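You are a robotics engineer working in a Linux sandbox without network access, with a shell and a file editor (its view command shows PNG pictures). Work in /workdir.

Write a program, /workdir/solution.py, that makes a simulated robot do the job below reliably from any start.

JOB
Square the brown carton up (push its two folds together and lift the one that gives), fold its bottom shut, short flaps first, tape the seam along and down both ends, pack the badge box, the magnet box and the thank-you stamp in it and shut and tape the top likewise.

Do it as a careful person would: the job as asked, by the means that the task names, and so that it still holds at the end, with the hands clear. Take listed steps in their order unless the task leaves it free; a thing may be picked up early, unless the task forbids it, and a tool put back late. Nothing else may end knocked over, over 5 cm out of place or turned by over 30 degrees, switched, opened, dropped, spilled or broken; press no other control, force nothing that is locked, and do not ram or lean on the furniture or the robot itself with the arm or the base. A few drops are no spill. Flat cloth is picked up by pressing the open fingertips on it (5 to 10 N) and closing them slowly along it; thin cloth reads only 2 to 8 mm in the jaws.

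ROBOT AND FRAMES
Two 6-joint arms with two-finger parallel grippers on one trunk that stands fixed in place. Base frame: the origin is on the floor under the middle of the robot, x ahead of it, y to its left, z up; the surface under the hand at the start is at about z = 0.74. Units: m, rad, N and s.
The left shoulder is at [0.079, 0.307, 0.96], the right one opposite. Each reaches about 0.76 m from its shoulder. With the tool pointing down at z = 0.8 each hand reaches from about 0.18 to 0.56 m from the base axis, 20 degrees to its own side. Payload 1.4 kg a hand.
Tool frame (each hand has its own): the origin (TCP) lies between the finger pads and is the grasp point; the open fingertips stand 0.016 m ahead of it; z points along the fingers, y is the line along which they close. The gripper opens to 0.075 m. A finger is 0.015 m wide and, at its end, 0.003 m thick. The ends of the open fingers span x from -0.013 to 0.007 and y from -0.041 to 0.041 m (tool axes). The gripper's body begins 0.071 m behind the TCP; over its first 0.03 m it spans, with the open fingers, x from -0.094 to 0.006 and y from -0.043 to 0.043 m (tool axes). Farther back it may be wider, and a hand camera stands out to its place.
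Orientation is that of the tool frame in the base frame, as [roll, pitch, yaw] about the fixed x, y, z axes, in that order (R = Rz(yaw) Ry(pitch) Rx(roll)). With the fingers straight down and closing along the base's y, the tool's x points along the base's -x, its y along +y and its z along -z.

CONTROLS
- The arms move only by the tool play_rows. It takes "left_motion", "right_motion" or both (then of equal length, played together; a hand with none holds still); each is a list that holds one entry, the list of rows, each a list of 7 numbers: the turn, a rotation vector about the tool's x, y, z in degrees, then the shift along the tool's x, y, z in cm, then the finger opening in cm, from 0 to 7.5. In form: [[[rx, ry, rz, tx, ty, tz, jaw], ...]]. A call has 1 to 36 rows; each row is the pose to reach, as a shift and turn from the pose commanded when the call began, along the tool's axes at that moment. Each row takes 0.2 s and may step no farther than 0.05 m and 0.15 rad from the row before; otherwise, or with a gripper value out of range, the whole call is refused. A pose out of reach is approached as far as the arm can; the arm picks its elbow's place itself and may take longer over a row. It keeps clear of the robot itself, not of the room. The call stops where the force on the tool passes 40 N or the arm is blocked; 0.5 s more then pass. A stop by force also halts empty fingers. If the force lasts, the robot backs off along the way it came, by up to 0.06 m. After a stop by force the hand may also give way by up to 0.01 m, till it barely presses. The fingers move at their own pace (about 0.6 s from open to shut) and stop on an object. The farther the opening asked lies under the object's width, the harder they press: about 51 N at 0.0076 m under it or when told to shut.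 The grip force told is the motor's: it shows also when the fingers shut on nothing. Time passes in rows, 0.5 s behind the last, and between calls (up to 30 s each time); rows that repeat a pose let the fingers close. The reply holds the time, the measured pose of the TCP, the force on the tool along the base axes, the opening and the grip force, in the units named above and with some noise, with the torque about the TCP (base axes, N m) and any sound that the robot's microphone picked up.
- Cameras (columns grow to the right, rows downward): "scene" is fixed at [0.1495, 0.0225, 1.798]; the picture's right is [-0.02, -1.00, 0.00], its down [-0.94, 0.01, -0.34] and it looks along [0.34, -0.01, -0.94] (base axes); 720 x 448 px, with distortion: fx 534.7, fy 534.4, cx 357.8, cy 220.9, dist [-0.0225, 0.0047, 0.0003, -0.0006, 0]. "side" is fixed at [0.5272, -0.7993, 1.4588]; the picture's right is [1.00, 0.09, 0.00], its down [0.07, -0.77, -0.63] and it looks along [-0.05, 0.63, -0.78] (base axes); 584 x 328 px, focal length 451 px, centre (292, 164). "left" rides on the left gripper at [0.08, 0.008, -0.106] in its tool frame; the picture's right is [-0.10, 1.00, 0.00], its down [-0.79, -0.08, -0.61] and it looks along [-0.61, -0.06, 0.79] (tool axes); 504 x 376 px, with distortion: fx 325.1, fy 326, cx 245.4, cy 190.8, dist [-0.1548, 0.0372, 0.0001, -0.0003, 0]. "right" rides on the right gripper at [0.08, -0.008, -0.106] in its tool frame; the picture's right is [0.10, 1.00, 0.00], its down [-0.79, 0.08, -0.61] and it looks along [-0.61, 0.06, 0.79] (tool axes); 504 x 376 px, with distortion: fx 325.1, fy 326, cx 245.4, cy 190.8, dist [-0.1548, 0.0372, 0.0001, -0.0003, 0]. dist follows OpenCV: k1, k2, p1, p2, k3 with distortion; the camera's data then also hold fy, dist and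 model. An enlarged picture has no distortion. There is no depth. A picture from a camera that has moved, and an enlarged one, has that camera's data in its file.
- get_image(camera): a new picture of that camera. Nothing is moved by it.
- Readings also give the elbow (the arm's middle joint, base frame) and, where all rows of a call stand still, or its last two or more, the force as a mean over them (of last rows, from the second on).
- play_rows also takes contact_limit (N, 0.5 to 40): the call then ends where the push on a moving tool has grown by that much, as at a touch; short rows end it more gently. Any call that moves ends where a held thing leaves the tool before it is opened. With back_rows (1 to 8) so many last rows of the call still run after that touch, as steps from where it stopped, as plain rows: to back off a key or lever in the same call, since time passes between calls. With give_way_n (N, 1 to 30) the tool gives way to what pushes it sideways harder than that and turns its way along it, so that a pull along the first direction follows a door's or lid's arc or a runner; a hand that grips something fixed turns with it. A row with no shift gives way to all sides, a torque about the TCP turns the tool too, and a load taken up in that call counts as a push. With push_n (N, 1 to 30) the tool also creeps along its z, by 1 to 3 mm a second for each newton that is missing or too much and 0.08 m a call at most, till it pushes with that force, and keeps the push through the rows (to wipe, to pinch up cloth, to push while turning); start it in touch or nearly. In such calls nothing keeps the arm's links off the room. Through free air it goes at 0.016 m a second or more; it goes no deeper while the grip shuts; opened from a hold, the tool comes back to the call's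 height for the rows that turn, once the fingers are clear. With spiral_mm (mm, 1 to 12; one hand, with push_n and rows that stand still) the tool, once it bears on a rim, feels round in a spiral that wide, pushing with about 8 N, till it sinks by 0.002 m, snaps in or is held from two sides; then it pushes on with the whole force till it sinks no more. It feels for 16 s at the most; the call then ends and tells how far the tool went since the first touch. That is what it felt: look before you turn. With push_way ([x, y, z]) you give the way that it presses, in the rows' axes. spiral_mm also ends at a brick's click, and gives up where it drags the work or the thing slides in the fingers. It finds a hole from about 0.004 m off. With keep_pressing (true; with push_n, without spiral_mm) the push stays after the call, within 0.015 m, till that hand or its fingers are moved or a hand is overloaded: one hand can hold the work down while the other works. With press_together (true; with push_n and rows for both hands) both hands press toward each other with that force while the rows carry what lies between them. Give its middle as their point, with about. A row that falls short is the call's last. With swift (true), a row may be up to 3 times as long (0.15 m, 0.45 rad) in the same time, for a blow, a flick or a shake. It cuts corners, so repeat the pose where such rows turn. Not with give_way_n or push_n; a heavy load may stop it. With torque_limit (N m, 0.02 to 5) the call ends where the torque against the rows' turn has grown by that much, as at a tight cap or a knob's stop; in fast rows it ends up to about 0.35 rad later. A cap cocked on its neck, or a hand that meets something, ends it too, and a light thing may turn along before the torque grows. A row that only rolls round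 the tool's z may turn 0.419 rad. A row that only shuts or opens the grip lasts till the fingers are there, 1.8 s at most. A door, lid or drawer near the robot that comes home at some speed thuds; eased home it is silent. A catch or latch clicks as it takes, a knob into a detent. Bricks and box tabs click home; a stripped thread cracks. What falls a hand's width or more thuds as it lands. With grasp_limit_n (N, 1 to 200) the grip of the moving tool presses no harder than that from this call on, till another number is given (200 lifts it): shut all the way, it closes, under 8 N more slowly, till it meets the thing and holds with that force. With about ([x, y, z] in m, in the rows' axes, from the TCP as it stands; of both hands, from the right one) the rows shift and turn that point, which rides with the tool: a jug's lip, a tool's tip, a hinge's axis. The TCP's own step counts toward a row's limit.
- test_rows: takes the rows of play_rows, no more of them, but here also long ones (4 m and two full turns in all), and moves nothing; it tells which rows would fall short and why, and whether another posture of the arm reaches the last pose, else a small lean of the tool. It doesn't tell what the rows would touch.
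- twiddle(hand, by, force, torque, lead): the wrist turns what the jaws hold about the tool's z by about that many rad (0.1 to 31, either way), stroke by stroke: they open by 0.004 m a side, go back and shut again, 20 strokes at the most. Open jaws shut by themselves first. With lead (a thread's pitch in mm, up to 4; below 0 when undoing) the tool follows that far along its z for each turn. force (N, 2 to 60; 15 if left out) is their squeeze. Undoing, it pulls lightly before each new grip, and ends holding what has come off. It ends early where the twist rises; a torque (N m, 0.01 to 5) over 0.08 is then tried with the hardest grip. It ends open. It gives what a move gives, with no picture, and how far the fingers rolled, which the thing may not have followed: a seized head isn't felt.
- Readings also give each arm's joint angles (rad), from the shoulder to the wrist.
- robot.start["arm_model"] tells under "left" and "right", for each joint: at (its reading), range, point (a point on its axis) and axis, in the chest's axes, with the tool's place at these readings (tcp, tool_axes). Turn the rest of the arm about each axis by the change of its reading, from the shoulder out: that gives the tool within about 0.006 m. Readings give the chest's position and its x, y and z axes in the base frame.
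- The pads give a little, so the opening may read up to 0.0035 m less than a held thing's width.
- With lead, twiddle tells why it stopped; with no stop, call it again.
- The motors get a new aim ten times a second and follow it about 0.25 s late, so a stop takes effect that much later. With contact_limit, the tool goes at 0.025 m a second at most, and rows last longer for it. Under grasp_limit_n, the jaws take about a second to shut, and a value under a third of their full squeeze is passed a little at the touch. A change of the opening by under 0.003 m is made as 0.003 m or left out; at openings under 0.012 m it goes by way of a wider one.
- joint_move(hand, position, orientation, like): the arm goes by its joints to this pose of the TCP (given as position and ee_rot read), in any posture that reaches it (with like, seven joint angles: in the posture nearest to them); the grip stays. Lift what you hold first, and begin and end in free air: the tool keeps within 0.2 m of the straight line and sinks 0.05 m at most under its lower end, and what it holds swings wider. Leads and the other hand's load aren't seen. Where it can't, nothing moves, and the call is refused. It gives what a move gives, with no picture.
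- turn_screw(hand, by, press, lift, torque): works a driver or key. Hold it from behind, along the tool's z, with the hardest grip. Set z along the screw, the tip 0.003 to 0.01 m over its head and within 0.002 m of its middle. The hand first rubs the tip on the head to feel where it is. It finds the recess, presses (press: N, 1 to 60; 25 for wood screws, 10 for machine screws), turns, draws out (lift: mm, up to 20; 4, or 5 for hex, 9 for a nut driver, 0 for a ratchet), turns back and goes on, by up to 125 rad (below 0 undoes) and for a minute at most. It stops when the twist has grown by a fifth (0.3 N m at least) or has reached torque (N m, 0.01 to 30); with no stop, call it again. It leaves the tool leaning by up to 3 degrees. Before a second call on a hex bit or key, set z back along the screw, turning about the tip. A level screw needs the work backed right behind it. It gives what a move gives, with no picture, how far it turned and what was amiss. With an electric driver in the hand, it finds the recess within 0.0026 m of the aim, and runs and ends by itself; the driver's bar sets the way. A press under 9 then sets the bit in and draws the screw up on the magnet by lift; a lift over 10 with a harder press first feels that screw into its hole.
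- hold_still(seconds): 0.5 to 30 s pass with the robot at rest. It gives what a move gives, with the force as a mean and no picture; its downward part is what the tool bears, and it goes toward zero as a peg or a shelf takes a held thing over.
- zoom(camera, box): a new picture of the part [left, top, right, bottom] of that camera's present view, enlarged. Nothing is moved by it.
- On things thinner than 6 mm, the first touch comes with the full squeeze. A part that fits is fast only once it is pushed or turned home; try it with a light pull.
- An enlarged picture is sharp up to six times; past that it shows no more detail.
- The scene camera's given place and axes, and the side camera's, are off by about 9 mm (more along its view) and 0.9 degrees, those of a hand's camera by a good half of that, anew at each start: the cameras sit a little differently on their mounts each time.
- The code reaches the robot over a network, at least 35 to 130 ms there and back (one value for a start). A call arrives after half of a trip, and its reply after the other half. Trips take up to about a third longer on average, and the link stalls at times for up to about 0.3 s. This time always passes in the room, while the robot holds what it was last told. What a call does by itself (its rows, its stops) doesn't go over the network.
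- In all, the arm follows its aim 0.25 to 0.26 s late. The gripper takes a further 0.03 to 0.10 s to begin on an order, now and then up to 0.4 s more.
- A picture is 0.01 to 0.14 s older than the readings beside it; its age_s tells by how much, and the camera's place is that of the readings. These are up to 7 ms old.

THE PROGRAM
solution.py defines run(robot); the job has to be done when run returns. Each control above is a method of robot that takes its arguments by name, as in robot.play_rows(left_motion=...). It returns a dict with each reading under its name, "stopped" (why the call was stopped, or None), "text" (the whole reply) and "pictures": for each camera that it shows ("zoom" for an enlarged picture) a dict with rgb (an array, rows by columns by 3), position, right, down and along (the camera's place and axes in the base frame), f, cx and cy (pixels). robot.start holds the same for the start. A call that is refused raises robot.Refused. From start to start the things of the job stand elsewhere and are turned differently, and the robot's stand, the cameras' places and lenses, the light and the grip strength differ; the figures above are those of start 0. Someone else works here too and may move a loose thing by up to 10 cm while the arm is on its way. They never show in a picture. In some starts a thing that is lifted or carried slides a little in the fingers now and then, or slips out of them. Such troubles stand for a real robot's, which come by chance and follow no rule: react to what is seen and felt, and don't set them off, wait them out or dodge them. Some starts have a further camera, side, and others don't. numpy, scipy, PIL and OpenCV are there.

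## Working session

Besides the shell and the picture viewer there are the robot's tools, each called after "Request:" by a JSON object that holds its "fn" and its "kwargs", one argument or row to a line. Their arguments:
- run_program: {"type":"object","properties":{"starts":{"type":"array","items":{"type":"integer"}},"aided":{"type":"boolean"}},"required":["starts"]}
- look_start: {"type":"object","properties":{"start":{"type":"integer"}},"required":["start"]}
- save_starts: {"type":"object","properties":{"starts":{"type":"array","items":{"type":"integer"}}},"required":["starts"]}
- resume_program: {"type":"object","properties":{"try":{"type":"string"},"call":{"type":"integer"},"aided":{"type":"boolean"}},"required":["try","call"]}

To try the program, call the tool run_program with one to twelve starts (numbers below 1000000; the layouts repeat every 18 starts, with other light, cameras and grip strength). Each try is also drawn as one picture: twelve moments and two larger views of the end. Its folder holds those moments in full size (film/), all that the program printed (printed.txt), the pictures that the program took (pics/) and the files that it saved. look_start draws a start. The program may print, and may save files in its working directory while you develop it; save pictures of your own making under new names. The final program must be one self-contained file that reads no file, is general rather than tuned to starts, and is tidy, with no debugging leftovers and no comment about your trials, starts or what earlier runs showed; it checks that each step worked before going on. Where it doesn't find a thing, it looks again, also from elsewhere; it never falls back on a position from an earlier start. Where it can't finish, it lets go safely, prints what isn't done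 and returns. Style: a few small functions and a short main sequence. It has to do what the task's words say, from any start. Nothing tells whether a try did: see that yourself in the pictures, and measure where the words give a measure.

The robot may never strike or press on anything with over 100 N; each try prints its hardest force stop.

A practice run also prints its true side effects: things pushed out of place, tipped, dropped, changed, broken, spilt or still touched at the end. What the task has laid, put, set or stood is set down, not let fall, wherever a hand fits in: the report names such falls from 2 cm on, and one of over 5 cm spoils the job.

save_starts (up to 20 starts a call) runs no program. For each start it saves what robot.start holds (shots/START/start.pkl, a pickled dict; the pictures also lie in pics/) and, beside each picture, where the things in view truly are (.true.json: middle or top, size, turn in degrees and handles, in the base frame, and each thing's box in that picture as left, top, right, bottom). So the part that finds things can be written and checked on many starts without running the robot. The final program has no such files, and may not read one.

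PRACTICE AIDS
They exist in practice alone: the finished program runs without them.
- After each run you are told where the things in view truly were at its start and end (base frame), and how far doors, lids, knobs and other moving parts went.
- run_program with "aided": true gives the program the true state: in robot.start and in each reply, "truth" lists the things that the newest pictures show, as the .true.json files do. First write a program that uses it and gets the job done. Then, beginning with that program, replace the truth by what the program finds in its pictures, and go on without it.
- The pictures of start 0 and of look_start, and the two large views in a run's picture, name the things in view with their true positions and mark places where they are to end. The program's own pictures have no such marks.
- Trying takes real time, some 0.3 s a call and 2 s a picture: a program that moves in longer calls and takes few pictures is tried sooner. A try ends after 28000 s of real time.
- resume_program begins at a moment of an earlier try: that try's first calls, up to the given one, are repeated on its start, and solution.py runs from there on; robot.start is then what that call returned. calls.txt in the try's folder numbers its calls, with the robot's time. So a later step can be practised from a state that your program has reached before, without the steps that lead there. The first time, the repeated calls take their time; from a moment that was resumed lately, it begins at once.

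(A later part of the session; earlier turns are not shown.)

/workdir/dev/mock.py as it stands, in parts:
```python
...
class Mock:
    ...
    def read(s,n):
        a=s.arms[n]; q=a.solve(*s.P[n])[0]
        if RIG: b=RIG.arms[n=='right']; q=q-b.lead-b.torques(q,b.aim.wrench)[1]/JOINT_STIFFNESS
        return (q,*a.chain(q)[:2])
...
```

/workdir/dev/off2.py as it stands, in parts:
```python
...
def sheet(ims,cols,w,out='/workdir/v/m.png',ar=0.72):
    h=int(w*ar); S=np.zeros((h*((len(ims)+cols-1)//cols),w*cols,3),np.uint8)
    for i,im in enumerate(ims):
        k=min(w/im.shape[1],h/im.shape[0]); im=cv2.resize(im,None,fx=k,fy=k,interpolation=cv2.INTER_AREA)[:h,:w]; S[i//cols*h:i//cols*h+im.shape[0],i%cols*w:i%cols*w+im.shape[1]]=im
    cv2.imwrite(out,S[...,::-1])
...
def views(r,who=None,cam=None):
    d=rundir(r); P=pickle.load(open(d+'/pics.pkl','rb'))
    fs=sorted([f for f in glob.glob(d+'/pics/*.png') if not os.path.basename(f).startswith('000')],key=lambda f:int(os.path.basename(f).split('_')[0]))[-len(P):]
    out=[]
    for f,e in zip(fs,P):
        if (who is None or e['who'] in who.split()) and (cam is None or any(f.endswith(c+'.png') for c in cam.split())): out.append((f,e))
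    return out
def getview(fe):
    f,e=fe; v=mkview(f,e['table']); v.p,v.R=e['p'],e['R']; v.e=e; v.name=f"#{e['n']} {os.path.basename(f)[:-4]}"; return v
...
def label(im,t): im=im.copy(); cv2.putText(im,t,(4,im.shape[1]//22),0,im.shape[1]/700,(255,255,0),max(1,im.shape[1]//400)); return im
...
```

```bash
cd /workdir && cat src/2_see.py src/3_look.py; cat dev/wrap.py dev/hl.py mk.py fin.py
```

```text
# ---- seeing

CORNERS = np.array([[i, j, k] for i in (-1, 1) for j in (-1, 1) for k in (-1, 1)]) / 2
EDGES = np.array([(a, a | b) for a in range(8) for b in (1, 2, 4) if not a & b])
SCENE_DOUBT = np.r_[[0.01] * 3, [0.012] * 3]


def ramp(value, low, high):
    return np.clip((value - low) / (high - low), 0, 1).astype(np.float32)


class View:
    """A picture without distortion, its camera's pose, and its colours relative to the table's."""

    def __init__(self, picture, table=None):
        self.K = np.array([[picture['f'], 0, picture['cx']], [0, picture.get('fy', picture['f']), picture['cy']],
                           [0, 0, 1]])
        rgb = np.ascontiguousarray(picture['rgb'])
        if picture.get('dist') is not None:
            rgb = cv2.undistort(rgb, self.K, np.array(picture['dist'], float))
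        u, _, v = np.linalg.svd(np.column_stack([picture['right'], picture['down'], picture['along']]))
        self.p, self.R = self.given = np.array(picture['position'], float), u @ v
        self.arm = None
        image = cv2.GaussianBlur(rgb.astype(np.float32), (0, 0), 0.8) + 4
        self.light = image.mean(2)
        warm = np.log(image[..., 0] / image[..., 2])
        green = np.log(image[..., 1] / np.sqrt(image[..., 0] * image[..., 2]))
        if table is None:
            plain = (self.light > 50) & (np.abs(green) < 0.1) & (warm > -0.6)
            plain &= warm < np.percentile(warm[plain], 3) + 0.09
            table = np.median(warm[plain]), np.median(green[plain])
        self.table, self.warm, self.green = table, warm - table[0], green - table[1]

    def mask(self, colour):
        """How well each pixel fits a colour, from 0 to 1."""
        warm, green = self.warm, self.green
        if colour == 'table':
            return ramp(warm, 0.15, 0.09) * ramp(warm, -0.25, -0.15) * ramp(np.abs(green), 0.11, 0.08)
        if colour == 'brown':
            return ramp(warm, 0.42, 0.56) * ramp(np.abs(green), 0.25, 0.18)
        if colour == 'pink':
            return ramp(green, -0.1, -0.18)
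        if colour == 'teal':
            return ramp(green, 0.09, 0.16) * ramp(warm, 0.15, 0)
        return np.maximum(self.mask('brown'), self.mask('teal'))

    def ride_on(self, arm):
        p, R = arm.chain(arm.read)[:2]
        self.arm, self.q, self.wrench = arm, arm.read, arm.aim.wrench
        self.mount = R.T @ (self.given[0] - p), R.T @ self.given[1]
        self.p, self.R = self.placed(arm.error)

    def placed(self, error):
        """The camera's true pose if the scene camera, or the arm it rides on, has this error."""
        if self.arm is None:
            return self.given[0] + error[:3], turn(error[3:]) @ self.given[1]
        p, R = self.arm.actual(self.q, self.wrench, error)
        return p + R @ (self.mount[0] + error[18:21]), R @ turn(error[21:]) @ self.mount[1]

    def project(self, points, pose=None):
        p, R = pose or (self.p, self.R)
        ahead = (points - p) @ R
        return ahead[..., :2] / np.maximum(ahead[..., 2:], 0.01) * self.K[[0, 1], [0, 1]] + self.K[:2, 2]


def sample(image, pixels):
    pixels = pixels.astype(np.float32)
    return cv2.remap(image, pixels[..., 0], pixels[..., 1], cv2.INTER_LINEAR, borderValue=0)


def cuboid(centre, R, size):
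    return centre + (CORNERS * size) @ R.T


def paint(shape, corners):
    """A mask of the boxes whose corners lie at these pixels."""
    mask = np.zeros(shape, np.uint8)
    for box in corners:
        cv2.fillConvexPoly(mask, cv2.convexHull(np.clip(box * 16, -2e6, 2e6).astype(np.int32)), 1, shift=4)
    return mask


def search(view, shape, colour, near, span, yaws, cell=0.003):
    """Slides the outline of shape(x, y, yaw) over a top view; returns the best score (2 at most) and its x, y, yaw."""
    boxes = shape(near[0], near[1], 0)
    level = (boxes[..., 2].max() + TABLE) / 2
    half = int((np.linalg.norm(boxes[..., :2] - near[:2], axis=2).max() + boxes[..., 2].max() - TABLE) / cell) + 6
    steps = np.arange(-half - int(span / cell), half + int(span / cell) + 1) * cell
    grid = np.dstack([*np.meshgrid(near[0] + steps, near[1] + steps), np.full((len(steps),) * 2, level)])
    pixels = view.project(grid)
    table = sample(view.mask('table'), pixels)
    thing = cv2.morphologyEx(sample(view.mask(colour), pixels), cv2.MORPH_CLOSE, np.ones((13, 13))) * (1 - table)
    best = -np.inf, None
    for yaw in yaws:
        rays = shape(near[0], near[1], yaw) - view.p
        flat = view.p[:2] + rays[..., :2] * (level - view.p[2]) / rays[..., 2:]
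        inside = paint((2 * half + 1,) * 2, (flat - near[:2]) / cell + half)
        ring = cv2.dilate(inside, np.ones((9, 9), np.uint8)) - inside
        template = (inside / inside.sum() - ring / ring.sum()).astype(np.float32)
        _, score, _, at = cv2.minMaxLoc(cv2.matchTemplate(thing - table, template, cv2.TM_CCORR))
        if score > best[0]:
            best = score, np.r_[near[:2] + steps[np.array(at) + half], yaw]
    return best


def outline(view, boxes, pose, gap):
    """Points on the boxes' outline in the picture: which they are, their pixels and their outward normals."""
    corners = view.project(boxes, pose)
    height, width = view.warm.shape
    covered = paint((2 * height, 2 * width), 2 * corners + 0.5)
    counts = np.ceil(np.linalg.norm(boxes[:, EDGES[:, 0]] - boxes[:, EDGES[:, 1]], axis=2) / gap - 0.6).astype(int).ravel()
    edge = np.repeat(np.arange(counts.size), counts)
    share = (np.arange(edge.size) - np.repeat(np.cumsum(counts) - counts, counts) + 0.5) / counts[edge]
    box, (start, end) = edge // 12, EDGES[edge % 12].T
    pixels = view.project(on_edges(boxes, box, start, end, share), pose)
    normals = (corners[box, end] - corners[box, start])[:, ::-1] * [1, -1]
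    normals /= np.linalg.norm(normals, axis=1)[:, None] + 1e-9
    normals *= np.sign(((pixels - corners[box].mean(1)) * normals).sum(1))[:, None]
    keep = np.einsum('nkc,nc->nk', corners[box] - pixels[:, None], normals).max(1) < 0.05
    keep &= (pixels > 3).all(1) & (pixels < [width - 4, height - 4]).all(1)
    for distance in (1, 4):
        beyond = np.round(2 * (pixels + distance * normals) + 0.5).astype(int)
        keep &= covered[np.clip(beyond[:, 1], 0, 2 * height - 1), np.clip(beyond[:, 0], 0, 2 * width - 1)] == 0
    return [part[keep] for part in (box, start, end, share)], pixels[keep], normals[keep]


def on_edges(boxes, box, start, end, share):
    return boxes[box, start] + share[:, None] * (boxes[box, end] - boxes[box, start])


def find_edges(thing, table, pixels, normals, reach):
    """Where the thing gives way to bare table, along each normal; and whether it does."""
    steps = np.arange(-int(reach) - 5, int(reach) + 6.0)
    inner, outer = (sample(mask, pixels[:, None] + steps[:, None] * normals[:, None]) for mask in (thing, table))
    inner, outer = (np.lib.stride_tricks.sliding_window_view(line, 11, 1) for line in (inner, outer))
    score = np.minimum(inner[..., :4].mean(2), outer[..., 7:].mean(2))
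    best, each = np.argmax(score - 0.15 * np.abs(steps[5:-5]) / reach, 1), np.arange(len(pixels))
    offsets = steps[5:-5][best] + (inner - outer)[each, best].sum(1) / 2
    return pixels + offsets[:, None] * normals, score[each, best] > 0.5


Fit = namedtuple('Fit', 'x doubt seen matched')


def fit(views, shape, colour, guess, doubt, reaches=(0.02, 0.012, 0.006, 0.004, 0.003), poses=None, gap=0.007):
    """Fits the boxes shape(*x) to the outline in the views; with poses(x), all of x but three moves the cameras."""
    guess, doubt, count = np.array(guess, float), np.array(doubt, float), 3 if poses else len(guess)
    poses = poses or (lambda x: [(view.p, view.R) for view in views])
    masks, x = [(view.mask(colour), view.mask('table')) for view in views], guess
    for reach in reaches:
        boxes, edges, total = shape(*x[:count]), [], 0
        for view, mask, pose in zip(views, masks, poses(x)):
            scale = norm(boxes.mean((0, 1)) - pose[0]) / view.K[0, 0]
            which, pixels, normals = outline(view, boxes, pose, gap)
            found, good = find_edges(*mask, pixels, normals, max(3, reach / scale)) if len(pixels) else (pixels, [])
            edges.append(([part[good] for part in which], found[good], scale * normals[good]))
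            total += len(pixels)

        def misses(x):
            boxes = shape(*x[:count])
            return np.concatenate([((view.project(on_edges(boxes, *which), pose) - found) * normals).sum(1)
                                   for view, pose, (which, found, normals) in zip(views, poses(x), edges)])

        miss, change = misses(x), np.zeros(len(x))
        slopes = np.column_stack([(misses(x + 1e-3 * step) - miss) / 1e-3 for step in np.diag(doubt)])
        for spread in np.geomspace(reach, reach / 4, 5):
            weights = 1 / (1 + ((miss + slopes @ change) / spread) ** 2) ** 2 / max(reach / 3, 0.002) ** 2
            certainty = slopes.T @ (weights[:, None] * slopes) + np.eye(len(x))
            change = np.linalg.solve(certainty, -slopes.T @ (weights * miss) - (x - guess) / doubt)
        x = x + change * doubt
    good = int((np.abs(miss + slopes @ change) < 0.002).sum())
    return Fit(x, doubt * np.sqrt(np.diag(np.linalg.inv(certainty))), good / max(total, 1), good / max(len(miss), 1))


# ---- the shapes of the things

LENGTH, WIDTH, FLAP, CARD = 0.22, 0.15, 0.075, 0.0035
LONG_WALL, SHORT_WALL = 0.101, 0.094
STRAIGHT, SHUT = np.zeros(4), np.radians([95, 95, 90, 90])
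FLAT = 2 * DEG
Item = namedtuple('Item', 'name colour size')
MAGNET = Item('magnet box', 'teal', (0.085, 0.045, 0.035))
BADGE = Item('badge box', 'pink', (0.075, 0.05, 0.03))
STAMP = Item('thank-you stamp', 'brown', (0.06, 0.04, 0.025))
ITEMS = MAGNET, BADGE, STAMP


def carton(centre, R, corner=90 * DEG, lower=STRAIGHT, upper=STRAIGHT):
    """Walls and flaps as boxes. R's columns run along, across and up it; flaps go by walls +x, -x, +y, -y."""
    across, boxes = heading(corner), []
    walls = ((LENGTH / 2 * X, across, cross(across, Z), WIDTH, SHORT_WALL),
             (-LENGTH / 2 * X, across, cross(Z, across), WIDTH, SHORT_WALL),
             (WIDTH / 2 * across, X, Y, LENGTH, LONG_WALL), (-WIDTH / 2 * across, X, -Y, LENGTH, LONG_WALL))
    for (middle, along, out, width, height), *folds in zip(walls, lower, upper):
        middle = middle + CARD / 2 * out
        boxes.append(cuboid(middle, np.column_stack([along, out, Z]), (width, CARD, height)))
        for end, fold in zip((-Z, Z), folds):
            flap = end * np.cos(fold) - out * np.sin(fold)
            boxes.append(cuboid(middle + end * height / 2 + 0.038 * flap,
                                np.column_stack([along, cross(flap, along), flap]), (width - 0.007, CARD, FLAP)))
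    return centre + np.array(boxes) @ R.T


def lying_carton(x, y, yaw, corner=FLAT):
    """The carton on its long wall; yaw points from its bottom to its top."""
    up = heading(yaw)
    centre = np.array([x, y, TABLE + CARD + WIDTH / 2 * np.sin(corner)])
    return carton(centre, np.column_stack([cross(up, Z), Z, up]), corner)


def item_shape(item):
    return lambda x, y, yaw: cuboid([x, y, TABLE + item.size[2] / 2], turn(yaw * Z), item.size)[None]


# ---- finding things, and finding out how the arms and cameras are off

CAMERA = np.array([0.08, 0, -0.106])
GAZE = frame([-0.42, 0, 0.91], Y)
MIDDLE = np.array([0.4, -0.1, TABLE])


def gaze(target, eye, roll):
    """The aim that has the hand's camera at eye and target in its picture, above the fingers."""
    towards = unit(target - eye)
    R = turn(roll * DEG * towards) @ frame(towards, cross(Z, towards + 0.3 * X)) @ GAZE.T
    return Aim(eye - R @ CAMERA, R)


def survey_aims(arm, target, count=9):
    """Safe poses that show target, as different from each other as the joints allow."""
    random, aims, joints = np.random.default_rng(0), [], []
    for _ in range(1500):
        eye = np.array([random.uniform(0.15, 0.45), arm.side * random.uniform(-0.15, 0.35), random.uniform(0.95, 1.15)])
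        aim = gaze(target, eye, random.uniform(-150, 150))
        hand = aim.p + np.vstack([HAND_OUTLINE, TIP]) @ aim.R.T
        if hand[:, 0].max() < 0.5 and hand[:, 2].min() > 0.87 and (arm.side * hand[:, 1]).min() > -0.17 \
                and aim.p[0] > 0.22 and norm((aim.p - arm.shoulder)[:2]) > 0.2 and arm.ease([aim]) > 0.1:
            aims.append(aim)
            joints.append(arm.motors(aim)[0] * [1, 1, 1, 1, 2, 1])
    joints = np.array(joints)
    distances = np.array([norm(aim.p - target) for aim in aims])
    chosen = [int(np.argmin(distances))]
    while len(chosen) < count:
        apart = np.linalg.norm(joints[:, None] - joints[chosen], axis=2).min(1)
        chosen.append(int(np.argmax(apart / distances)))
    return [aims[i] for i in sorted(chosen, key=lambda i: joints[i][5])]


def spot(view, shape, colour, near, span, yaws, least=1.0):
    """The x, y and yaw of a thing within span of near, or None if the view does not show it."""
    score, place = search(view, shape, colour, near, span, yaws)
    if score < least:
        return None
    found = fit([view], shape, colour, place, [0.01, 0.01, 0.15], (0.012, 0.008, 0.005, 0.003), gap=0.005)
    return found.x if found.seen > 0.3 else None


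def views_around(rig, arm):
    """The scene camera's view, and then more from a hand's camera and from above while that arm is out of the way."""
    rig.rest()
    yield rig.overview()
    for y in (0.2, 0.6, -0.1):
        target, eye = np.array([0.42, arm.side * y, TABLE]), np.array([0.27, arm.side * (0.12 + 0.6 * y), 1.15])
        aim, = arm.easiest([gaze(target, eye, arm.side * roll)] for roll in (90, -90))
        rig.travel({arm: aim._replace(jaw=OPEN)}, hold=1)
        yield rig.overview()
        yield rig.look(arm)


def find(rig, arm, name, spotter):
    """Looks for a thing, from one place after the other."""
    for view in views_around(rig, arm):
        place = spotter(view)
        if place is not None:
            return place
    raise Trouble(f'the {name} is nowhere to be seen')


def slot_darkness(view, x, y, yaw):
    """How dark the slots between the upper flaps are, if the flat carton lies this way round."""
    along, across = np.meshgrid(np.r_[-0.115:-0.06:0.005, 0.06:0.115:0.005], np.arange(-0.012, 0.012, 0.001))
    up = heading(yaw)
    points = [x, y, TABLE + 0.01] + along[..., None] * up + (0.035 + across[..., None]) * cross(Z, up)
    light = sample(view.light, view.project(points)) + 1
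    return np.median(1 - light.min(0) / np.median(light, 0))


def spot_flat(view):
    place = spot(view, lying_carton, 'brown', MIDDLE, 0.35, np.arange(-90, 90, 5) * DEG)
    if place is None:
        return None
    yaw = max((place[2], wrap(place[2] + np.pi)), key=lambda yaw: slot_darkness(view, *place[:2], yaw))
    return np.r_[place[:2], yaw]


def find_flat(rig):
    """The flat carton's x, y and yaw, and an enlarged view of it."""
    place = find(rig, rig.right, 'carton', spot_flat)
    rig.rest()
    view = rig.overview(on_table(place), 0.55)
    return fit([view], lying_carton, 'brown', place, [0.02, 0.02, 0.1]).x, view


def on_table(place, height=0.0):
    return np.array([place[0], place[1], TABLE + height])


def survey(rig, arm, target):
    views = []
    for aim in survey_aims(arm, target):
        try:
            rig.swing(arm, aim)
        except rig.robot.Refused:
            continue
        rig.go(arm, aim, hold=0)
        views.append(rig.look(arm))
    rig.swing(arm, arm.home)
    return views


def calibrate(rig):
    """Looks at the flat carton from many sides and works out how the arms and cameras differ from their readings."""
    for arm in rig.arms:
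        rig.swing(arm, arm.home)
    place, view = find_flat(rig)
    views = [view] + survey(rig, rig.left, on_table(place)) + survey(rig, rig.right, on_table(place))
    later = fit([rig.overview(on_table(place), 0.55)], lying_carton, 'brown', place, [0.02, 0.02, 0.1])
    check(later.seen > 0.4 and norm((later.x - place) * [1, 1, 0.2]) < 0.002, 'the carton moved while it was measured')

    def errors(x):
        return dict(zip((None, rig.left, rig.right), np.split(x[3:], [6, 6 + len(ARM_DOUBT)])))

    found = fit(views, lying_carton, 'brown', np.r_[place, np.zeros(6 + 2 * len(ARM_DOUBT))],
                np.r_[0.03, 0.03, 0.1, SCENE_DOUBT, ARM_DOUBT, ARM_DOUBT],
                (0.05, 0.04, 0.03, 0.02, 0.012, 0.006, 0.004, 0.003),
                lambda x: [view.placed(errors(x)[view.arm]) for view in views])
    note('cal', found, views=views, poses=[view.placed(errors(found.x)[view.arm]) for view in views])  #dev
    check(found.matched > 0.6 and found.seen > 0.3, 'the cameras do not agree on where the carton is')
    rig.scene_error, rig.left.error, rig.right.error = errors(found.x).values()
    rig.places['carton'] = found.x[:3]
    for arm in rig.arms:
        rig.swing(arm, arm.home)


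import pickle,inspect,traceback,sys
np.set_printoptions(precision=3,suppress=True,linewidth=220)
_LOG=open('log.txt','w'); D=dict(n=0,T={},gauge=np.zeros(3),gp=np.zeros(3),pics=[],notes=[],t=0); RIG=None
def log(*a): print(*a,file=_LOG,flush=True)
def mm(v): return '['+' '.join(str(int(round(1000*x))) for x in v)+']'
def ii(v): return '['+' '.join(str(int(round(x))) for x in v)+']'
def mine(p): return D['gp']+[*D['gauge'][:2],0]+turn(D['gauge'][2]*Z)@(np.array(p)-D['gp'])
def true_flat(T):
    P=[];Q=[]
    for k,q in(('c',(-0.075,0)),('c back wall',(0.075,0)),('c back top flap',(0.075,0.0888)),('c back bottom flap',(0.075,-0.0888)),('c front top flap',(-0.075,0.0888)),('c front bottom flap',(-0.075,-0.0888))):
        if k in T: P.append(T[k]['centre'][:2]); Q.append((q[1],-q[0]))
    P=np.array(P);Q=np.array(Q); zp=(P-P.mean(0))@[1,1j]; zq=(Q-Q.mean(0))@[1,1j]; yaw=np.angle((zp*zq.conj()).sum())
    return np.array((*(P.mean(0)-turn(yaw*Z)[:2,:2]@Q.mean(0)),yaw))
def true_box(T=None):
    T=T or D['T']; H2=np.array(T['c right wall']['pivot']); H4=np.array(T['c left wall']['pivot']); a=-unit(T['c left wall']['axis']); u=unit(next(T[k]['axis'] for k in('c front top flap','c back top flap','c front bottom flap','c back bottom flap','zz') if k in T or k=='zz')); G=turn(D['gauge'][2]*Z)
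    return mine((H2+H4)/2),G@a,G@u
def box_line():
    T=D['T']
    try:
        C,a,u=true_box(); f=lambda e:'/'.join(str(int(round(T[f'c {w} {e} flap']['now']))) if f'c {w} {e} flap' in T else '?' for w in('left','right','front','back'))
        return f"C{mm(C)} el{np.degrees(np.arcsin(a[2])):.0f} az{wrap(np.arctan2(u[1],u[0]),np.pi)/DEG:.0f} W{T['c left wall']['now']:.0f} B{f('bottom')} T{f('top')}"
    except KeyError: return ''
class Proxy:
    def __init__(s,robot): s.r=robot; s.Refused=robot.Refused; s.start=robot.start; s.see(robot.start)
    def see(s,r):
        D['fresh']={t['name'].replace('brown carton','c').strip():t for t in r.get('truth',[])}; D['T'].update(D['fresh']); D['t']=r.get('time',D['t'])
    def __getattr__(s,name):
        def call(**k):
            r=getattr(s.r,name)(**k); D['n']+=1; s.see(r); D['r']=r
            who=[f.function for f in inspect.stack(0)[1:9] if f.function not in('send','move','go','travel','grip','shift','swing','settle','look','overview','attempt','f','run','<lambda>','<module>')]; D['who']=who[0] if who else ''
            if name in('get_image','zoom'): log(f"#{D['n']} pic {k['camera']} {D['who']}")
            else: D['pending']=name
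            return r
        return call
_take=Rig.take_in
def take_in(s,r):
    _take(s,r)
    if D.pop('pending',None) and s.left.aim:
        t=f"#{D['n']} {D['t']:.0f}s {D['who']}"
        for a in s.arms:
            if norm(a.aim.p-a.home.p)>0.01:
                p,R=a.pose(); t+=f" |{a.name[0]}{mm(a.point())} e{mm(p-a.aim.p)}{norm(turn_of(R.T@a.aim.R))/DEG:.0f}d F{ii(r[a.name+'_ft_force'])} g{a.gap*1000:.0f}"
        log(t,box_line(),*[f'{k}:{v}' for k,v in r.items() if k=='heard' or k=='stopped' and v or 'reach' in k or 'leant' in k])
Rig.take_in=take_in
def _wrap_view(fn):
    def f(s,*a,**k):
        v=fn(s,*a,**k); D['pics'].append(dict(n=D['n'],p=v.p,R=v.R,table=v.table,T=dict(D['T']),fresh=list(D['fresh']),who=D['who'],arms=[x.pose() for x in s.arms],gauge=(D['gauge'],D['gp']))); return v
    return f
Rig.look=_wrap_view(Rig.look); Rig.overview=_wrap_view(Rig.overview)
def gun_true(gun):
    from scipy.optimize import least_squares
    G=D['T']['teal tape gun']; c=np.array(G['centre']); Gz=turn(D['gauge'][2]*Z); R0=Gz.T@gun.arm.pose()[1]@gun.R
    def res(w):
        R=turn(w)@R0; return np.r_[(R@[-0.0935,-0.017,0]-np.array(G['handles'][0])+c)/0.0005,wrap(np.arctan2(R[1,0],R[0,0])/DEG-G['yaw'],180)/0.3,(np.arccos(R[2,2])/DEG-G['tilt'])/0.3,w/0.3]
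    return mine(c),Gz@turn(least_squares(res,np.zeros(3)).x)@R0
def true_rim():
    C,a,u=true_box(); u=unit(u*[1,1,0]); u=u*np.sign(u[0]); return C+a*np.sign(a[2])*LONG_WALL/2,np.array([u,cross(Z,u),Z])
def note(kind,*a,**k):
    T=D['T']
    try:
        if not T: log('  '+kind,*[x for x in a if not isinstance(x,Fit)])
        elif kind=='cal':
            F=a[0]; log('  cal seen %.2f matched %.2f'%(F.seen,F.matched),'z',np.round(F.x[9:]/np.r_[ARM_DOUBT,ARM_DOUBT],1).tolist().__repr__().replace(', ',' '))
            tf=true_flat(T); D['gauge']=F.x[:3]-tf; D['gp']=np.r_[tf[:2],0]; log('  gauge',np.round(D['gauge']*[1000,1000,1/DEG],1))
        elif kind=='item' and a[1] is not None: t=T[a[0].replace('tape','teal tape')]; log('  item',a[0],mm(a[1][:2]),'err',mm(a[1][:2]-mine(t['centre'])[:2]),round(wrap((a[1][2]-D['gauge'][2])/DEG-t['yaw'],180)))
        elif kind=='flat': tf=true_flat(T); log('  flat',np.round(a[0]*[1000,1000,1/DEG],1),'err',mm(a[0][:2]-mine([*tf[:2],0])[:2]),round(wrap(a[0][2]-D['gauge'][2]-tf[2])/DEG,1))
        elif kind=='lying': log('  lying',np.round(a[0]*[1000,1000,1/DEG,1/DEG],1),round(a[1],2),a[2],'true',box_line())
        elif kind=='gun':
            gun,box=a[:2]; c,R=gun_true(gun); p,Rt=gun.arm.pose(); Rg=Rt@gun.R; C,A=true_rim(); P=c+R@ROLLER
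            log('  gun',*a[2:],'in hand',mm(Rg.T@(c+R@GUN_GRIP[0]-p-Rt@gun.p-Rg@GUN_GRIP[0])),np.round(turn_of(Rg.T@R)/DEG,1),'roller true',mm(A@(P-C)),'read',mm(np.array([box.u,box.v,Z])@(gun.roller()-box.c)),'al',round(np.arcsin(-R[2,0])/DEG),*(['dq',np.round((gun.arm.read-gun.arm.motors(gun.arm.aim)[0])/DEG,1),'q',ii(gun.arm.read/DEG),'F',ii(D['r']['right_ft_force'])] if globals().get('DQ') else []))
        elif kind=='box': log('  box',mm(a[0][:2]),ii(a[0][2:]/DEG),round(a[1],2),round(a[2],2),'true',box_line())
        else: log('  '+kind,*a)
    except KeyError: log('  '+kind,*a)
def run(robot):
    global RIG
    P=Proxy(robot); first=0
    if 'RESUME' in globals():
        d,state,name=pickle.loads(RESUME); D.update(d); D['pics']=[]; rig=Rig.__new__(Rig); rig.robot=P; rig.left,rig.right=rig.arms=Arm('left',1),Arm('right',-1)
        for a,st in zip(rig.arms,state.pop('arms')): a.__dict__.update(st); a.aim=Aim(*a.aim)
        v=View.__new__(View); v.__dict__.update(state.pop('scene')); v.warm=np.zeros(v.warm); rig.scene=v; rig.upright=False; rig.packed=[]; rig.short_flaps=95 if name.startswith(('fold_long_flaps','tape')) else 0; rig.__dict__.update(state); first=STEPS.index(name) if name in STEPS else 0
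    else: rig=Rig(P)
    RIG=rig; snaps={}
    def snap(name):
        st={k:v for k,v in rig.__dict__.items() if k not in('robot','left','right','arms','scene','heard')}; st['heard']=[]
        st['arms']=[{**{k:v for k,v in a.__dict__.items() if k!='home'},'aim':tuple(a.aim)} for a in rig.arms]
        st['scene']={**{k:getattr(rig.scene,k) for k in('K','p','R','given','table','arm')},'warm':rig.scene.warm.shape}
        snaps[name]=(D['n'],pickle.dumps(({k:D[k] for k in('n','T','gauge','gp','t')},st,name))); pickle.dump(snaps,open('snaps.pkl','wb')); pickle.dump(D['pics'],open('pics.pkl','wb'))
    try:
        for name in STEPS[first:]:
            snap(name); log(f"== {name} #{D['n']} {D['t']:.0f}s",box_line())
            if not attempt(rig,globals()[name.rstrip('0123456789')],globals().get('TRIES',4)): log('== FAILED',name); break
        else: snap('end'); log(f"== end #{D['n']} {D['t']:.0f}s",box_line())
    except Exception: log('== CRASH',traceback.format_exc())
    pickle.dump(D['pics'],open('pics.pkl','wb'))
import re,sys,glob,numpy as np
for f in sorted(sum((glob.glob('runs/%03d_start*/log.txt'%int(r)) for r in sys.argv[1:]),[])):
    s=''
    for l in open(f):
        m=re.match(r'#\d+ \d+s (hold_flaps|leave_flaps) \|l\[(.*?)\] e\[(.*?)\](\d+)d F\[(.*?)\].*C\[(.*?)\] el(\S+) az(\S+) W\S+ B(\S+) T(\S+)',l)
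        if m:
            p,C=np.array(m[2].split(),float),np.array(m[6].split(),float); a=np.radians(float(m[8])); d=p-C; top=float(m[7])>0
            if d[2]>70: 
                continue
            fl=(m[10] if top else m[9]).split('/')[2:]
            if not s: s=f"{f[5:-8]:12s}{'top' if top else 'bot'}"
            s+=f" |{d[0]*np.cos(a)+d[1]*np.sin(a):.0f},{-d[0]*np.sin(a)+d[1]*np.cos(a):.0f} {m[4]}d F{m[5].split()[2]} {'/'.join(fl)}"
            if m[1]=='leave_flaps': print(s); s=''
        elif 'TROUBLE' in l and s: print(s,l.strip()[:50]); s=''
#!/usr/bin/env python3
# mk.py [-r RUN[_startN] STEP] [-s "steps"] [-t tries] [extra files]
import sys,glob,pickle,os,argparse
a=argparse.ArgumentParser(); a.add_argument('-r',nargs=2); a.add_argument('-s'); a.add_argument('-u'); a.add_argument('-t',type=int); a.add_argument('files',nargs='*'); a=a.parse_args()
src=''.join(open(f).read() for f in sorted(glob.glob('src/*.py'))+['dev/wrap.py']+a.files)
if a.s: src+='\nSTEPS=%r\n'%a.s.split()
if a.u: src+='\nSTEPS=STEPS[:STEPS.index(%r)+1]\n'%a.u
if a.t: src+='\nTRIES=%d\n'%a.t
if a.r:
    r,*st=a.r[0].split(':'); d=glob.glob('runs/%03d_start%s'%(int(r),st[0] if st else '*'))[0]; n,b=pickle.load(open(d+'/snaps.pkl','rb'))[a.r[1]]; src+='\nRESUME=%r\n'%b; print(os.path.basename(d),'call',n)
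compile(src,'s','exec'); open('solution.py','w').write(src)
#!/usr/bin/env python3
import glob,re
src=''.join(open(f).read().strip('\n')+'\n\n\n' for f in sorted(glob.glob('src/*.py')))
src='\n'.join(l for l in src.split('\n') if not l.rstrip().endswith('#dev'))
src=re.sub(r'\n{4,}','\n\n\n',src).rstrip('\n')+'\n'
compile(src,'s','exec'); assert 'note(' not in src
open('solution.py','w').write(src); print(src.count('\n'),'lines')
```

```bash
cd /workdir && python3 dev/hl.py 98 99 | cut -c1-260; cat c.sh l.sh tl.sh st.sh
```

```text
098_start10 bot |-42,2 1d F17 87/90 |-30,-9 3d F16 88/90 |-29,-11 4d F18 90/90 |-42,-8 2d F18 90/90 |-40,-18 2d F19 90/90 |-35,-19 2d F-2 90/90
098_start10 top |-45,4 2d F18 86/90 |-37,-4 3d F16 89/91 |-41,2 4d F19 90/91 |-43,1 5d F21 90/91 |-45,-1 7d F28 90/91 |-42,-10 4d F-2 90/91
098_start12 bot |-40,-1 0d F14 87/89 |-57,6 5d F19 90/90 |-64,13 7d F25 90/89 |-48,-5 5d F18 90/49 |-40,-4 4d F19 90/49 |-38,-7 3d F0 91/44
098_start12 bot |-43,4 1d F16 87/91 |-33,-7 3d F16 90/90 |-40,-0 3d F19 90/90 |-39,-6 2d F18 90/90 |-37,-17 1d F19 90/90 |-37,-16 1d F-2 90/90
098_start8  bot |-42,2 1d F18 86/90 |-32,-8 3d F15 89/90 |-32,-8 3d F17 90/90 |-43,-7 2d F19 90/90 |-40,-18 1d F19 90/90 |-38,-12 2d F-2 90/90
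098_start8  top |-42,5 2d F19 85/90 |-38,-4 2d F17 90/90 |-43,4 4d F19 90/90 |-44,2 6d F24 91/90 |-46,-0 7d F28 91/90 |-46,4 8d F23 91/90
098_start8  top |-45,4 1d F9 91/90
098_start8  top |-47,14 4d F21 91/90 |-32,-0 3d F16 91/90 |-27,-13 4d F17 91/90 |-26,-15 4d F14 91/90 |-27,-13 3d F14 91/90 |-30,-8 2d F9 90/90
098_start8  top |-45,16 4d F21 90/90 |-29,2 4d F18 90/90 |-24,-11 4d F18 90/90 |-23,-14 4d F15 90/90 |-23,-13 4d F14 90/90 |-27,-8 3d F10 90/90
098_start8  top |-45,16 4d F22 90/90 |-29,1 4d F18 90/90 |-25,-11 4d F18 90/90 |-25,-14 4d F16 90/90 |-25,-14 4d F13 90/90 |-28,-8 2d F10 90/91
098_start9  bot |-43,4 1d F14 88/90 |-32,-7 3d F15 90/90 |-37,-3 3d F17 90/90 |-42,-1 2d F18 90/90 |-40,-12 1d F18 90/90 |-39,-5 2d F-2 90/90
099_start11 bot |-43,-0 1d F17 87/90 |-37,-4 2d F14 88/90 |-31,-12 3d F15 87/90 |-31,-14 4d F13 88/90 |-32,-15 4d F14 89/90 |-48,-6 2d F19 90/90 |-49,-0 1d F-3 90/90
099_start11 top |-42,1 1d F19 88/90 |-36,-2 2d F12 88/90 |-33,-9 3d F12 89/90 |-37,-8 3d F12 90/90 |-39,-8 3d F13 90/90 |-49,-1 2d F19 90/90 |-47,12 2d F-1 90/90
099_start11 top |-49,13 4d F21 90/90 |-40,6 5d F18 90/90 |-33,-3 3d F16 90/90 |-35,-4 2d F16 90/90 |-35,-10 3d F14 90/90 |-44,-3 2d F20 90/90 |-45,10 2d F-1 90/90
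099_start12 bot |-41,1 0d F14 85/88 |-37,-2 2d F14 90/90 |-32,-8 2d F14 90/90 |-39,-5 2d F15 90/90 |-41,-1 2d F17 90/90 |-40,-5 2d F18 90/90 |-43,4 1d F-2 90/90
099_start12 top |-43,1 0d F15 88/90 |-46,-0 2d F12 90/90 |-51,3 4d F14 90/90 |-57,8 6d F20 90/89 |-63,17 9d F26 90/52 |-60,16 7d F27 90/52 TROUBLE tape the carton has moved
099_start12 top |-45,6 2d F19 86/90 |-39,2 3d F14 86/90 |-34,-6 3d F13 87/90 |-34,-9 3d F12 90/90 |-34,-11 4d F13 90/90 |-46,-5 3d F18 90/90 |-48,10 2d F-1 90/90
099_start13 bot |-41,1 1d F14 86/90 |-39,-1 3d F14 87/90 |-34,-8 3d F14 88/90 |-31,-12 3d F13 90/90 |-33,-14 4d F14 90/90 |-49,-2 2d F19 90/90 |-49,8 1d F-2 90/90
099_start13 top |-40,5 1d F16 84/90 |-45,5 3d F14 85/90 |-40,-1 3d F14 90/90 |-44,2 5d F17 90/90 |-49,12 6d F24 90/52 |-49,14 7d F32 91/52 |-54,23 1d F-2 91/47
099_start13 top |-42,9 2d F18 83/90 |-37,5 3d F12 84/90 |-32,-2 3d F14 87/90 |-30,-7 3d F13 89/90 |-31,-9 4d F11 90/90 |-47,-3 2d F18 90/90 |-49,9 2d F-2 90/91
099_start13 top |-45,13 3d F19 90/91 |-36,7 5d F18 90/91 |-29,-1 3d F15 90/91 |-26,-5 3d F13 90/91 |-26,-13 4d F12 90/91 |-38,-10 2d F18 90/91 |-42,3 2d F-2 90/91
099_start13 top |-45,13 4d F20 90/90 |-36,7 4d F18 90/91 |-28,-1 3d F14 90/91 |-26,-6 4d F13 90/91 |-25,-13 4d F11 90/91 |-40,-9 2d F18 90/91 |-43,4 2d F-2 90/91
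099_start14 bot |-42,2 2d F13 84/90 |-43,2 3d F14 86/90 |-37,-5 3d F14 89/90 |-42,-4 3d F16 90/90 |-43,2 4d F20 90/90 |-38,-5 3d F18 90/90 |-36,3 1d F-1 90/90
099_start14 top |-44,10 2d F16 72/86 |-52,12 6d F14 79/90 |-57,13 8d F16 88/90 |-61,17 9d F18 90/87 |-67,27 11d F27 90/51 |-64,24 9d F24 90/51 |-73,35 1d F0 91/48
099_start14 top |-45,6 2d F15 85/90 |-41,4 3d F14 86/90 |-36,-4 3d F13 89/90 |-40,-3 3d F13 90/90 |-40,0 4d F15 90/90 |-42,2 4d F20 90/90 |-42,13 2d F-2 90/90
099_start15 bot |-47,2 1d F16 88/90 |-39,-3 2d F15 89/90 |-35,-10 3d F16 90/90 |-35,-14 4d F15 90/90 |-36,-15 4d F15 90/90 |-49,-4 2d F19 90/90 |-47,9 2d F-2 90/90
099_start15 bot |-50,8 2d F17 90/90 |-40,1 2d F16 90/90 |-35,-7 2d F15 90/90 |-37,-9 2d F16 90/90 |-37,-12 3d F16 90/90 |-49,-6 2d F20 90/90 |-46,5 1d F-1 90/91
099_start15 top |-47,2 1d F18 87/91 |-39,-2 2d F15 89/91 |-35,-10 3d F14 89/91 |-39,-9 3d F12 90/91 |-41,-8 3d F14 90/91 |-51,1 2d F19 90/91 |-49,14 2d F-1 90/91
099_start15 top |-52,13 3d F21 90/91 |-43,6 4d F20 90/91 |-37,-4 3d F15 90/91 |-38,-7 2d F16 90/91 |-38,-13 3d F13 90/91 |-44,-6 3d F20 90/91 |-43,6 2d F0 90/91
sed 's/ el-*[0-9]*//; s/ W[0-9]* B/ B/; s/out of reach, approached as far as the arm can//; s/(the readings are.*//; s/; the commanded pose.*//; s/stopped:stopped in //' | cut -c1-${1:-230}
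n=$(ls runs | cut -d_ -f1 | sort -n | tail -1)
for d in runs/${n}_*; do if [ $d/log.txt -nt solution.py ]; then echo $d; grep -v "${2:-^zzz}" $d/log.txt | tail -${1:-80} | cut -c1-210; else echo "old $d"; fi; done
# tape log: tl.sh RUN START [step]
d=runs/$(printf %03d $1)_start$2; sed -n "/== ${3:-tape}/,\$p" $d/log.txt | awk '/ roll \|/{h=""; if(match($0,/heard.*/)) h=substr($0,RSTART+6); if(match($0,/stopped.*/)) h=h substr($0,RSTART); match($0,/C\[.*T[-0-9\/?]*/); c=substr($0,RSTART,RLENGTH); sub(/ el.* az/," ",c); sub(/ W.*/,"",c); if(c==lc) c=""; else lc=c; n=$1; next} /^  gun/{sub(/in hand.*roller true/,"T"); sub(/read /,"R"); sub(/  gun /,""); sub(/\[[^]]*\] T/,"T"); print n,$0,c,h; next} /pic |rest|put_back|let_go|withdraw|back_off|reach_for|__init|lay_tape/{next} {print}' | sed 's/ el-*[0-9]*//; s/ W[0-9]* B/ B/; s/ T[-0-9\/?]*$//' | cut -c1-170
# status of the runs of the last batch: st.sh [first run number]
for d in runs/*; do n=$(basename $d | cut -d_ -f1); if [ $((10#$n)) -ge ${1} ] && [ -f $d/log.txt ]; then echo "$(basename $d): $(grep -E "TROUBLE|FAILED|CRASH|== end|bare|Error" $d/log.txt | sed 's/  TROUBLE/T/; s/ el.* az/ az/' | cut -c1-150 | tr '\n' ';')"; fi; done
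```

```bash
cd /workdir && cat dev/off2.py dev/fake.py dev/sub.py; grep -h -A1 "pic scene follow_box" runs/099_start1[234]/log.txt | grep box\ \\[ | cut -c1-150
```

```text
import glob,os,json,pickle,sys,time
if os.path.exists('/workdir/v/m.png'): os.remove('/workdir/v/m.png')
for f in sorted(glob.glob('/workdir/src/[0-8]_*.py')): exec(compile(open(f).read(),f,'exec'))
np.set_printoptions(precision=3,suppress=True,linewidth=200)
def loadpic(f):
    c=json.load(open(f[:-4]+'.json')); c['rgb']=np.ascontiguousarray(cv2.imread(f)[...,::-1]); return c
def mkview(f,table=None):
    c=loadpic(f); v=View(c,table); v.rgb=cv2.undistort(c['rgb'],v.K,np.array(c['dist'],float)) if c.get('dist') else c['rgb']; return v
def draw(v,B,pose=None,scale=1,full=False,col=(255,0,0),im=None):
    im=cv2.resize(v.rgb,None,fx=scale,fy=scale) if im is None else im
    if B is None: return im
    if full:
        for b in v.project(B,pose):
            for i,j in EDGES: cv2.line(im,*[tuple(np.clip(np.round((b[k]+0.5)*scale-0.5),-9999,9999).astype(int).tolist()) for k in(i,j)],col,1)
    else:
        for q in outline(v,B,pose,0.005)[1]: cv2.circle(im,tuple(np.round((q+0.5)*scale-0.5).astype(int).tolist()),1,col,-1)
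    return im
def sheet(ims,cols,w,out='/workdir/v/m.png',ar=0.72):
    h=int(w*ar); S=np.zeros((h*((len(ims)+cols-1)//cols),w*cols,3),np.uint8)
    for i,im in enumerate(ims):
        k=min(w/im.shape[1],h/im.shape[0]); im=cv2.resize(im,None,fx=k,fy=k,interpolation=cv2.INTER_AREA)[:h,:w]; S[i//cols*h:i//cols*h+im.shape[0],i%cols*w:i%cols*w+im.shape[1]]=im
    cv2.imwrite(out,S[...,::-1])
def true_flat(T):
    P=[];Q=[]
    for k,q in(('c',(-0.075,0)),('c back wall',(0.075,0)),('c left wall',(-0.11,0)),('c back top flap',(0.075,0.0888)),('c back bottom flap',(0.075,-0.0888)),('c front top flap',(-0.075,0.0888)),('c front bottom flap',(-0.075,-0.0888)),('c left top flap',(-0.11,0.085)),('c left bottom flap',(-0.11,-0.085))):
        if k in T: P.append(T[k]['centre'][:2]); Q.append((q[1],-q[0]))
    P=np.array(P);Q=np.array(Q); zp=(P-P.mean(0))@[1,1j]; zq=(Q-Q.mean(0))@[1,1j]; yaw=np.angle((zp*zq.conj()).sum())
    return np.array((*(P.mean(0)-turn(yaw*Z)[:2,:2]@Q.mean(0)),yaw))
LAY=pickle.load(open('/workdir/dev/lay.pkl','rb'))
def rundir(r):
    r,*st=str(r).split(':'); return glob.glob('/workdir/runs/%03d_start%s'%(int(r),st[0] if st else '*'))[0]
def views(r,who=None,cam=None):
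    d=rundir(r); P=pickle.load(open(d+'/pics.pkl','rb'))
    fs=sorted([f for f in glob.glob(d+'/pics/*.png') if not os.path.basename(f).startswith('000')],key=lambda f:int(os.path.basename(f).split('_')[0]))[-len(P):]
    out=[]
    for f,e in zip(fs,P):
        if (who is None or e['who'] in who.split()) and (cam is None or any(f.endswith(c+'.png') for c in cam.split())): out.append((f,e))
    return out
def getview(fe):
    f,e=fe; v=mkview(f,e['table']); v.p,v.R=e['p'],e['R']; v.e=e; v.name=f"#{e['n']} {os.path.basename(f)[:-4]}"; return v
def masks(v,colour='brown'): return (np.dstack([v.mask(colour),v.mask('table')*0.4,v.mask('table')])*255).astype(np.uint8)
def label(im,t): im=im.copy(); cv2.putText(im,t,(4,im.shape[1]//22),0,im.shape[1]/700,(255,255,0),max(1,im.shape[1]//400)); return im
def rigof(r,step):
    d,state,name=pickle.loads(pickle.load(open(rundir(r)+'/snaps.pkl','rb'))[step][1]); A=Arm('left',1),Arm('right',-1)
    for a,st in zip(A,state['arms']): a.__dict__.update(st); a.aim=Aim(*a.aim)
    return A,state
exec(open('dev/off2.py').read())
def note(*a,**k): pass
class Fake(Rig):
    def __init__(s,up=False):
        s.left,s.right=s.arms=Arm('left',1),Arm('right',-1); s.rec=[]; s.upright=up; s.short_flaps=0; s.places={}; s.heard=[]
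        for a in s.arms: s.put(a,a.home); a.gap=0.022
    def put(s,a,aim): a.aim=aim; a.read=a.motors(aim)[0]
    def move(s,legs,**k):
        for leg in legs:
            for a,aim in leg.items(): s.put(a,aim); s.rec.append((s.tag,a,aim,a.motors(aim)))
    tag=''
    def grip(s,*a,**k): pass
    def settle(s,*a,**k): pass
    def overview(s,*a): return None
def fake_gun(rig,off=0.0):
    g=Gun.__new__(Gun); g.rig,g.arm=rig,rig.right; g.p,g.R=-(GUN_GRIP[0]-[off,0,0])@GUN_GRIP[1],GUN_GRIP[1].T
    g.arm.weight,g.arm.weight_at=5.0,g.p+g.R@(0.008*X); return g
def sub(f,a,b):
    import glob
    f=glob.glob('/workdir/src/%s*.py'%f)[0] if len(str(f))<3 else f
    s=open(f).read(); assert s.count(a)==1,(f,a,s.count(a)); open(f,'w').write(s.replace(a,b))
def cutsub(f,a,b,new):
    import glob
    f=glob.glob('/workdir/src/%s*.py'%f)[0] if len(str(f))<3 else f
    s=open(f).read(); assert s.count(a)==1,(f,a,s.count(a)); i=s.index(a); j=s.index(b,i+1) if b else len(s); open(f,'w').write(s[:i]+new+s[j:])
  box [348 -25] [18 88 2 95 95 90 90] 0.64 0.94 true C[350 -24 866] el-90 az18 W87 B96/94/90/90 T0/0/2/0
  box [348 -27] [18 87 2 95 95 90 90] 0.68 0.93 true C[350 -25 866] el-90 az18 W87 B96/94/90/90 T0/0/1/0
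  box [348 -27] [18 87 2 95 95 90 90] 0.76 0.94 true C[350 -25 866] el-90 az18 W87 B96/94/90/90 T0/0/1/0
  box [390 -47] [19 92 0 95 95 90 90] 0.41 0.65 true C[385 -45 792] el90 az19 W88 B90/90/90/90 T94/97/90/52
  box [386 -46] [18 91 0 95 95 90 90] 0.52 0.82 true C[387 -46 792] el90 az17 W88 B90/90/90/90 T94/97/90/90
  box [387 -48] [17 91 0 95 95 90 90] 0.56 0.78 true C[386 -46 792] el90 az17 W88 B90/90/90/90 T94/97/90/90
  box [387 -47] [18 90 0 95 95 90 90] 0.68 0.84 true C[386 -46 792] el90 az17 W88 B90/90/90/90 T94/97/90/90
  box [358 -21] [17 90 -2 95 95 90 90] 0.73 0.99 true C[354 -20 866] el-90 az17 W87 B97/96/90/90 T0/0/2/0
  box [357 -21] [17 90 -2 95 95 90 90] 0.52 0.98 true C[353 -21 866] el-90 az17 W87 B97/96/90/90 T0/0/2/0
  box [357 -21] [17 90 -2 95 95 90 90] 0.73 0.98 true C[353 -21 866] el-90 az17 W87 B97/96/90/90 T0/0/2/0
  box [380 -36] [18 93 0 95 95 90 90] 0.7 0.93 true C[379 -36 792] el90 az19 W87 B93/90/90/90 T98/98/91/52
  box [381 -38] [19 92 0 95 95 90 90] 0.55 0.87 true C[381 -37 792] el90 az19 W88 B93/90/90/90 T107/98/91/47
  box [381 -37] [18 93 0 95 95 90 90] 0.73 0.92 true C[381 -37 792] el90 az19 W88 B93/90/90/90 T102/98/91/47
  box [377 -44] [18 94 0 95 95 90 90] 0.76 0.98 true C[378 -46 792] el90 az19 W88 B93/90/90/90 T98/98/90/90
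  box [376 -46] [19 93 0 95 95 90 90] 0.59 0.99 true C[374 -44 792] el90 az19 W88 B93/90/90/90 T98/98/90/91
  box [376 -44] [18 94 0 95 95 90 90] 0.79 0.97 true C[374 -44 792] el90 az19 W88 B93/90/90/90 T98/98/90/90
  box [358 -40] [16 94 0 95 95 90 90] 0.7 0.98 true C[363 -40 792] el90 az16 W88 B93/90/90/90 T98/98/90/91
  box [356 -42] [16 91 0 95 95 90 90] 0.49 0.92 true C[356 -40 792] el90 az16 W88 B93/90/90/90 T98/98/90/91
  box [358 -41] [16 93 0 95 95 90 90] 0.75 0.98 true C[356 -40 792] el90 az16 W88 B93/90/90/90 T98/98/90/90
  box [361 -35] [16 94 0 95 95 90 90] 0.71 0.97 true C[367 -35 792] el90 az16 W88 B93/90/90/90 T98/98/90/91
  box [359 -37] [16 91 0 95 95 90 90] 0.51 0.97 true C[359 -35 792] el90 az16 W88 B93/90/90/90 T98/98/90/91
  box [361 -35] [16 93 0 95 95 90 90] 0.73 0.99 true C[359 -35 792] el90 az16 W88 B93/90/90/90 T98/98/90/90
  box [353 -30] [17 89 0 95 95 90 90] 0.65 0.96 true C[353 -29 866] el-90 az17 W87 B96/98/90/90 T0/0/-1/3
  box [353 -30] [17 88 1 95 95 90 90] 0.69 0.98 true C[353 -29 866] el-90 az17 W87 B96/98/90/90 T0/0/0/2
  box [352 -29] [17 88 1 95 95 90 90] 0.75 0.96 true C[353 -28 866] el-90 az17 W87 B96/98/90/90 T0/0/0/2
  box [395 -40] [19 93 0 95 95 90 90] 0.66 0.97 true C[389 -37 792] el90 az19 W87 B93/90/90/90 T98/96/90/51
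  box [398 -42] [19 92 0 95 95 90 90] 0.76 0.99 true C[397 -41 792] el90 az19 W88 B93/90/90/90 T103/96/91/48
  box [397 -43] [20 91 0 95 95 90 90] 0.74 0.89 true C[397 -41 792] el90 az19 W88 B93/90/90/90 T102/96/91/46
  box [383 -37] [18 94 0 95 95 90 90] 0.67 0.92 true C[382 -36 792] el90 az19 W88 B93/90/90/90 T98/95/90/90
  box [384 -38] [18 92 0 95 95 90 90] 0.75 1.0 true C[382 -36 792] el90 az19 W88 B93/90/90/90 T98/95/90/90
  box [382 -38] [19 91 0 95 95 90 90] 0.75 0.88 true C[382 -36 792] el90 az19 W88 B93/90/90/90 T98/95/90/90
```

```bash
cd /workdir && cat > /tmp/t1.py <<'E'
exec(open('dev/off2.py').read())
ims=[]
for r,ks in (('99:12',[3,4]),('99:13',[3,6]),('99:14',[3,6]),('99:11',[0,3])):
    V=views(r,'follow_box')
    for k in ks:
        v=getview(V[k]); T=v.e['T']; ims.append(label(v.rgb,r+' '+v.name))
sheet(ims,4,480,ar=1.0)
E
python3 /tmp/t1.py
```

```text
(no output)
```

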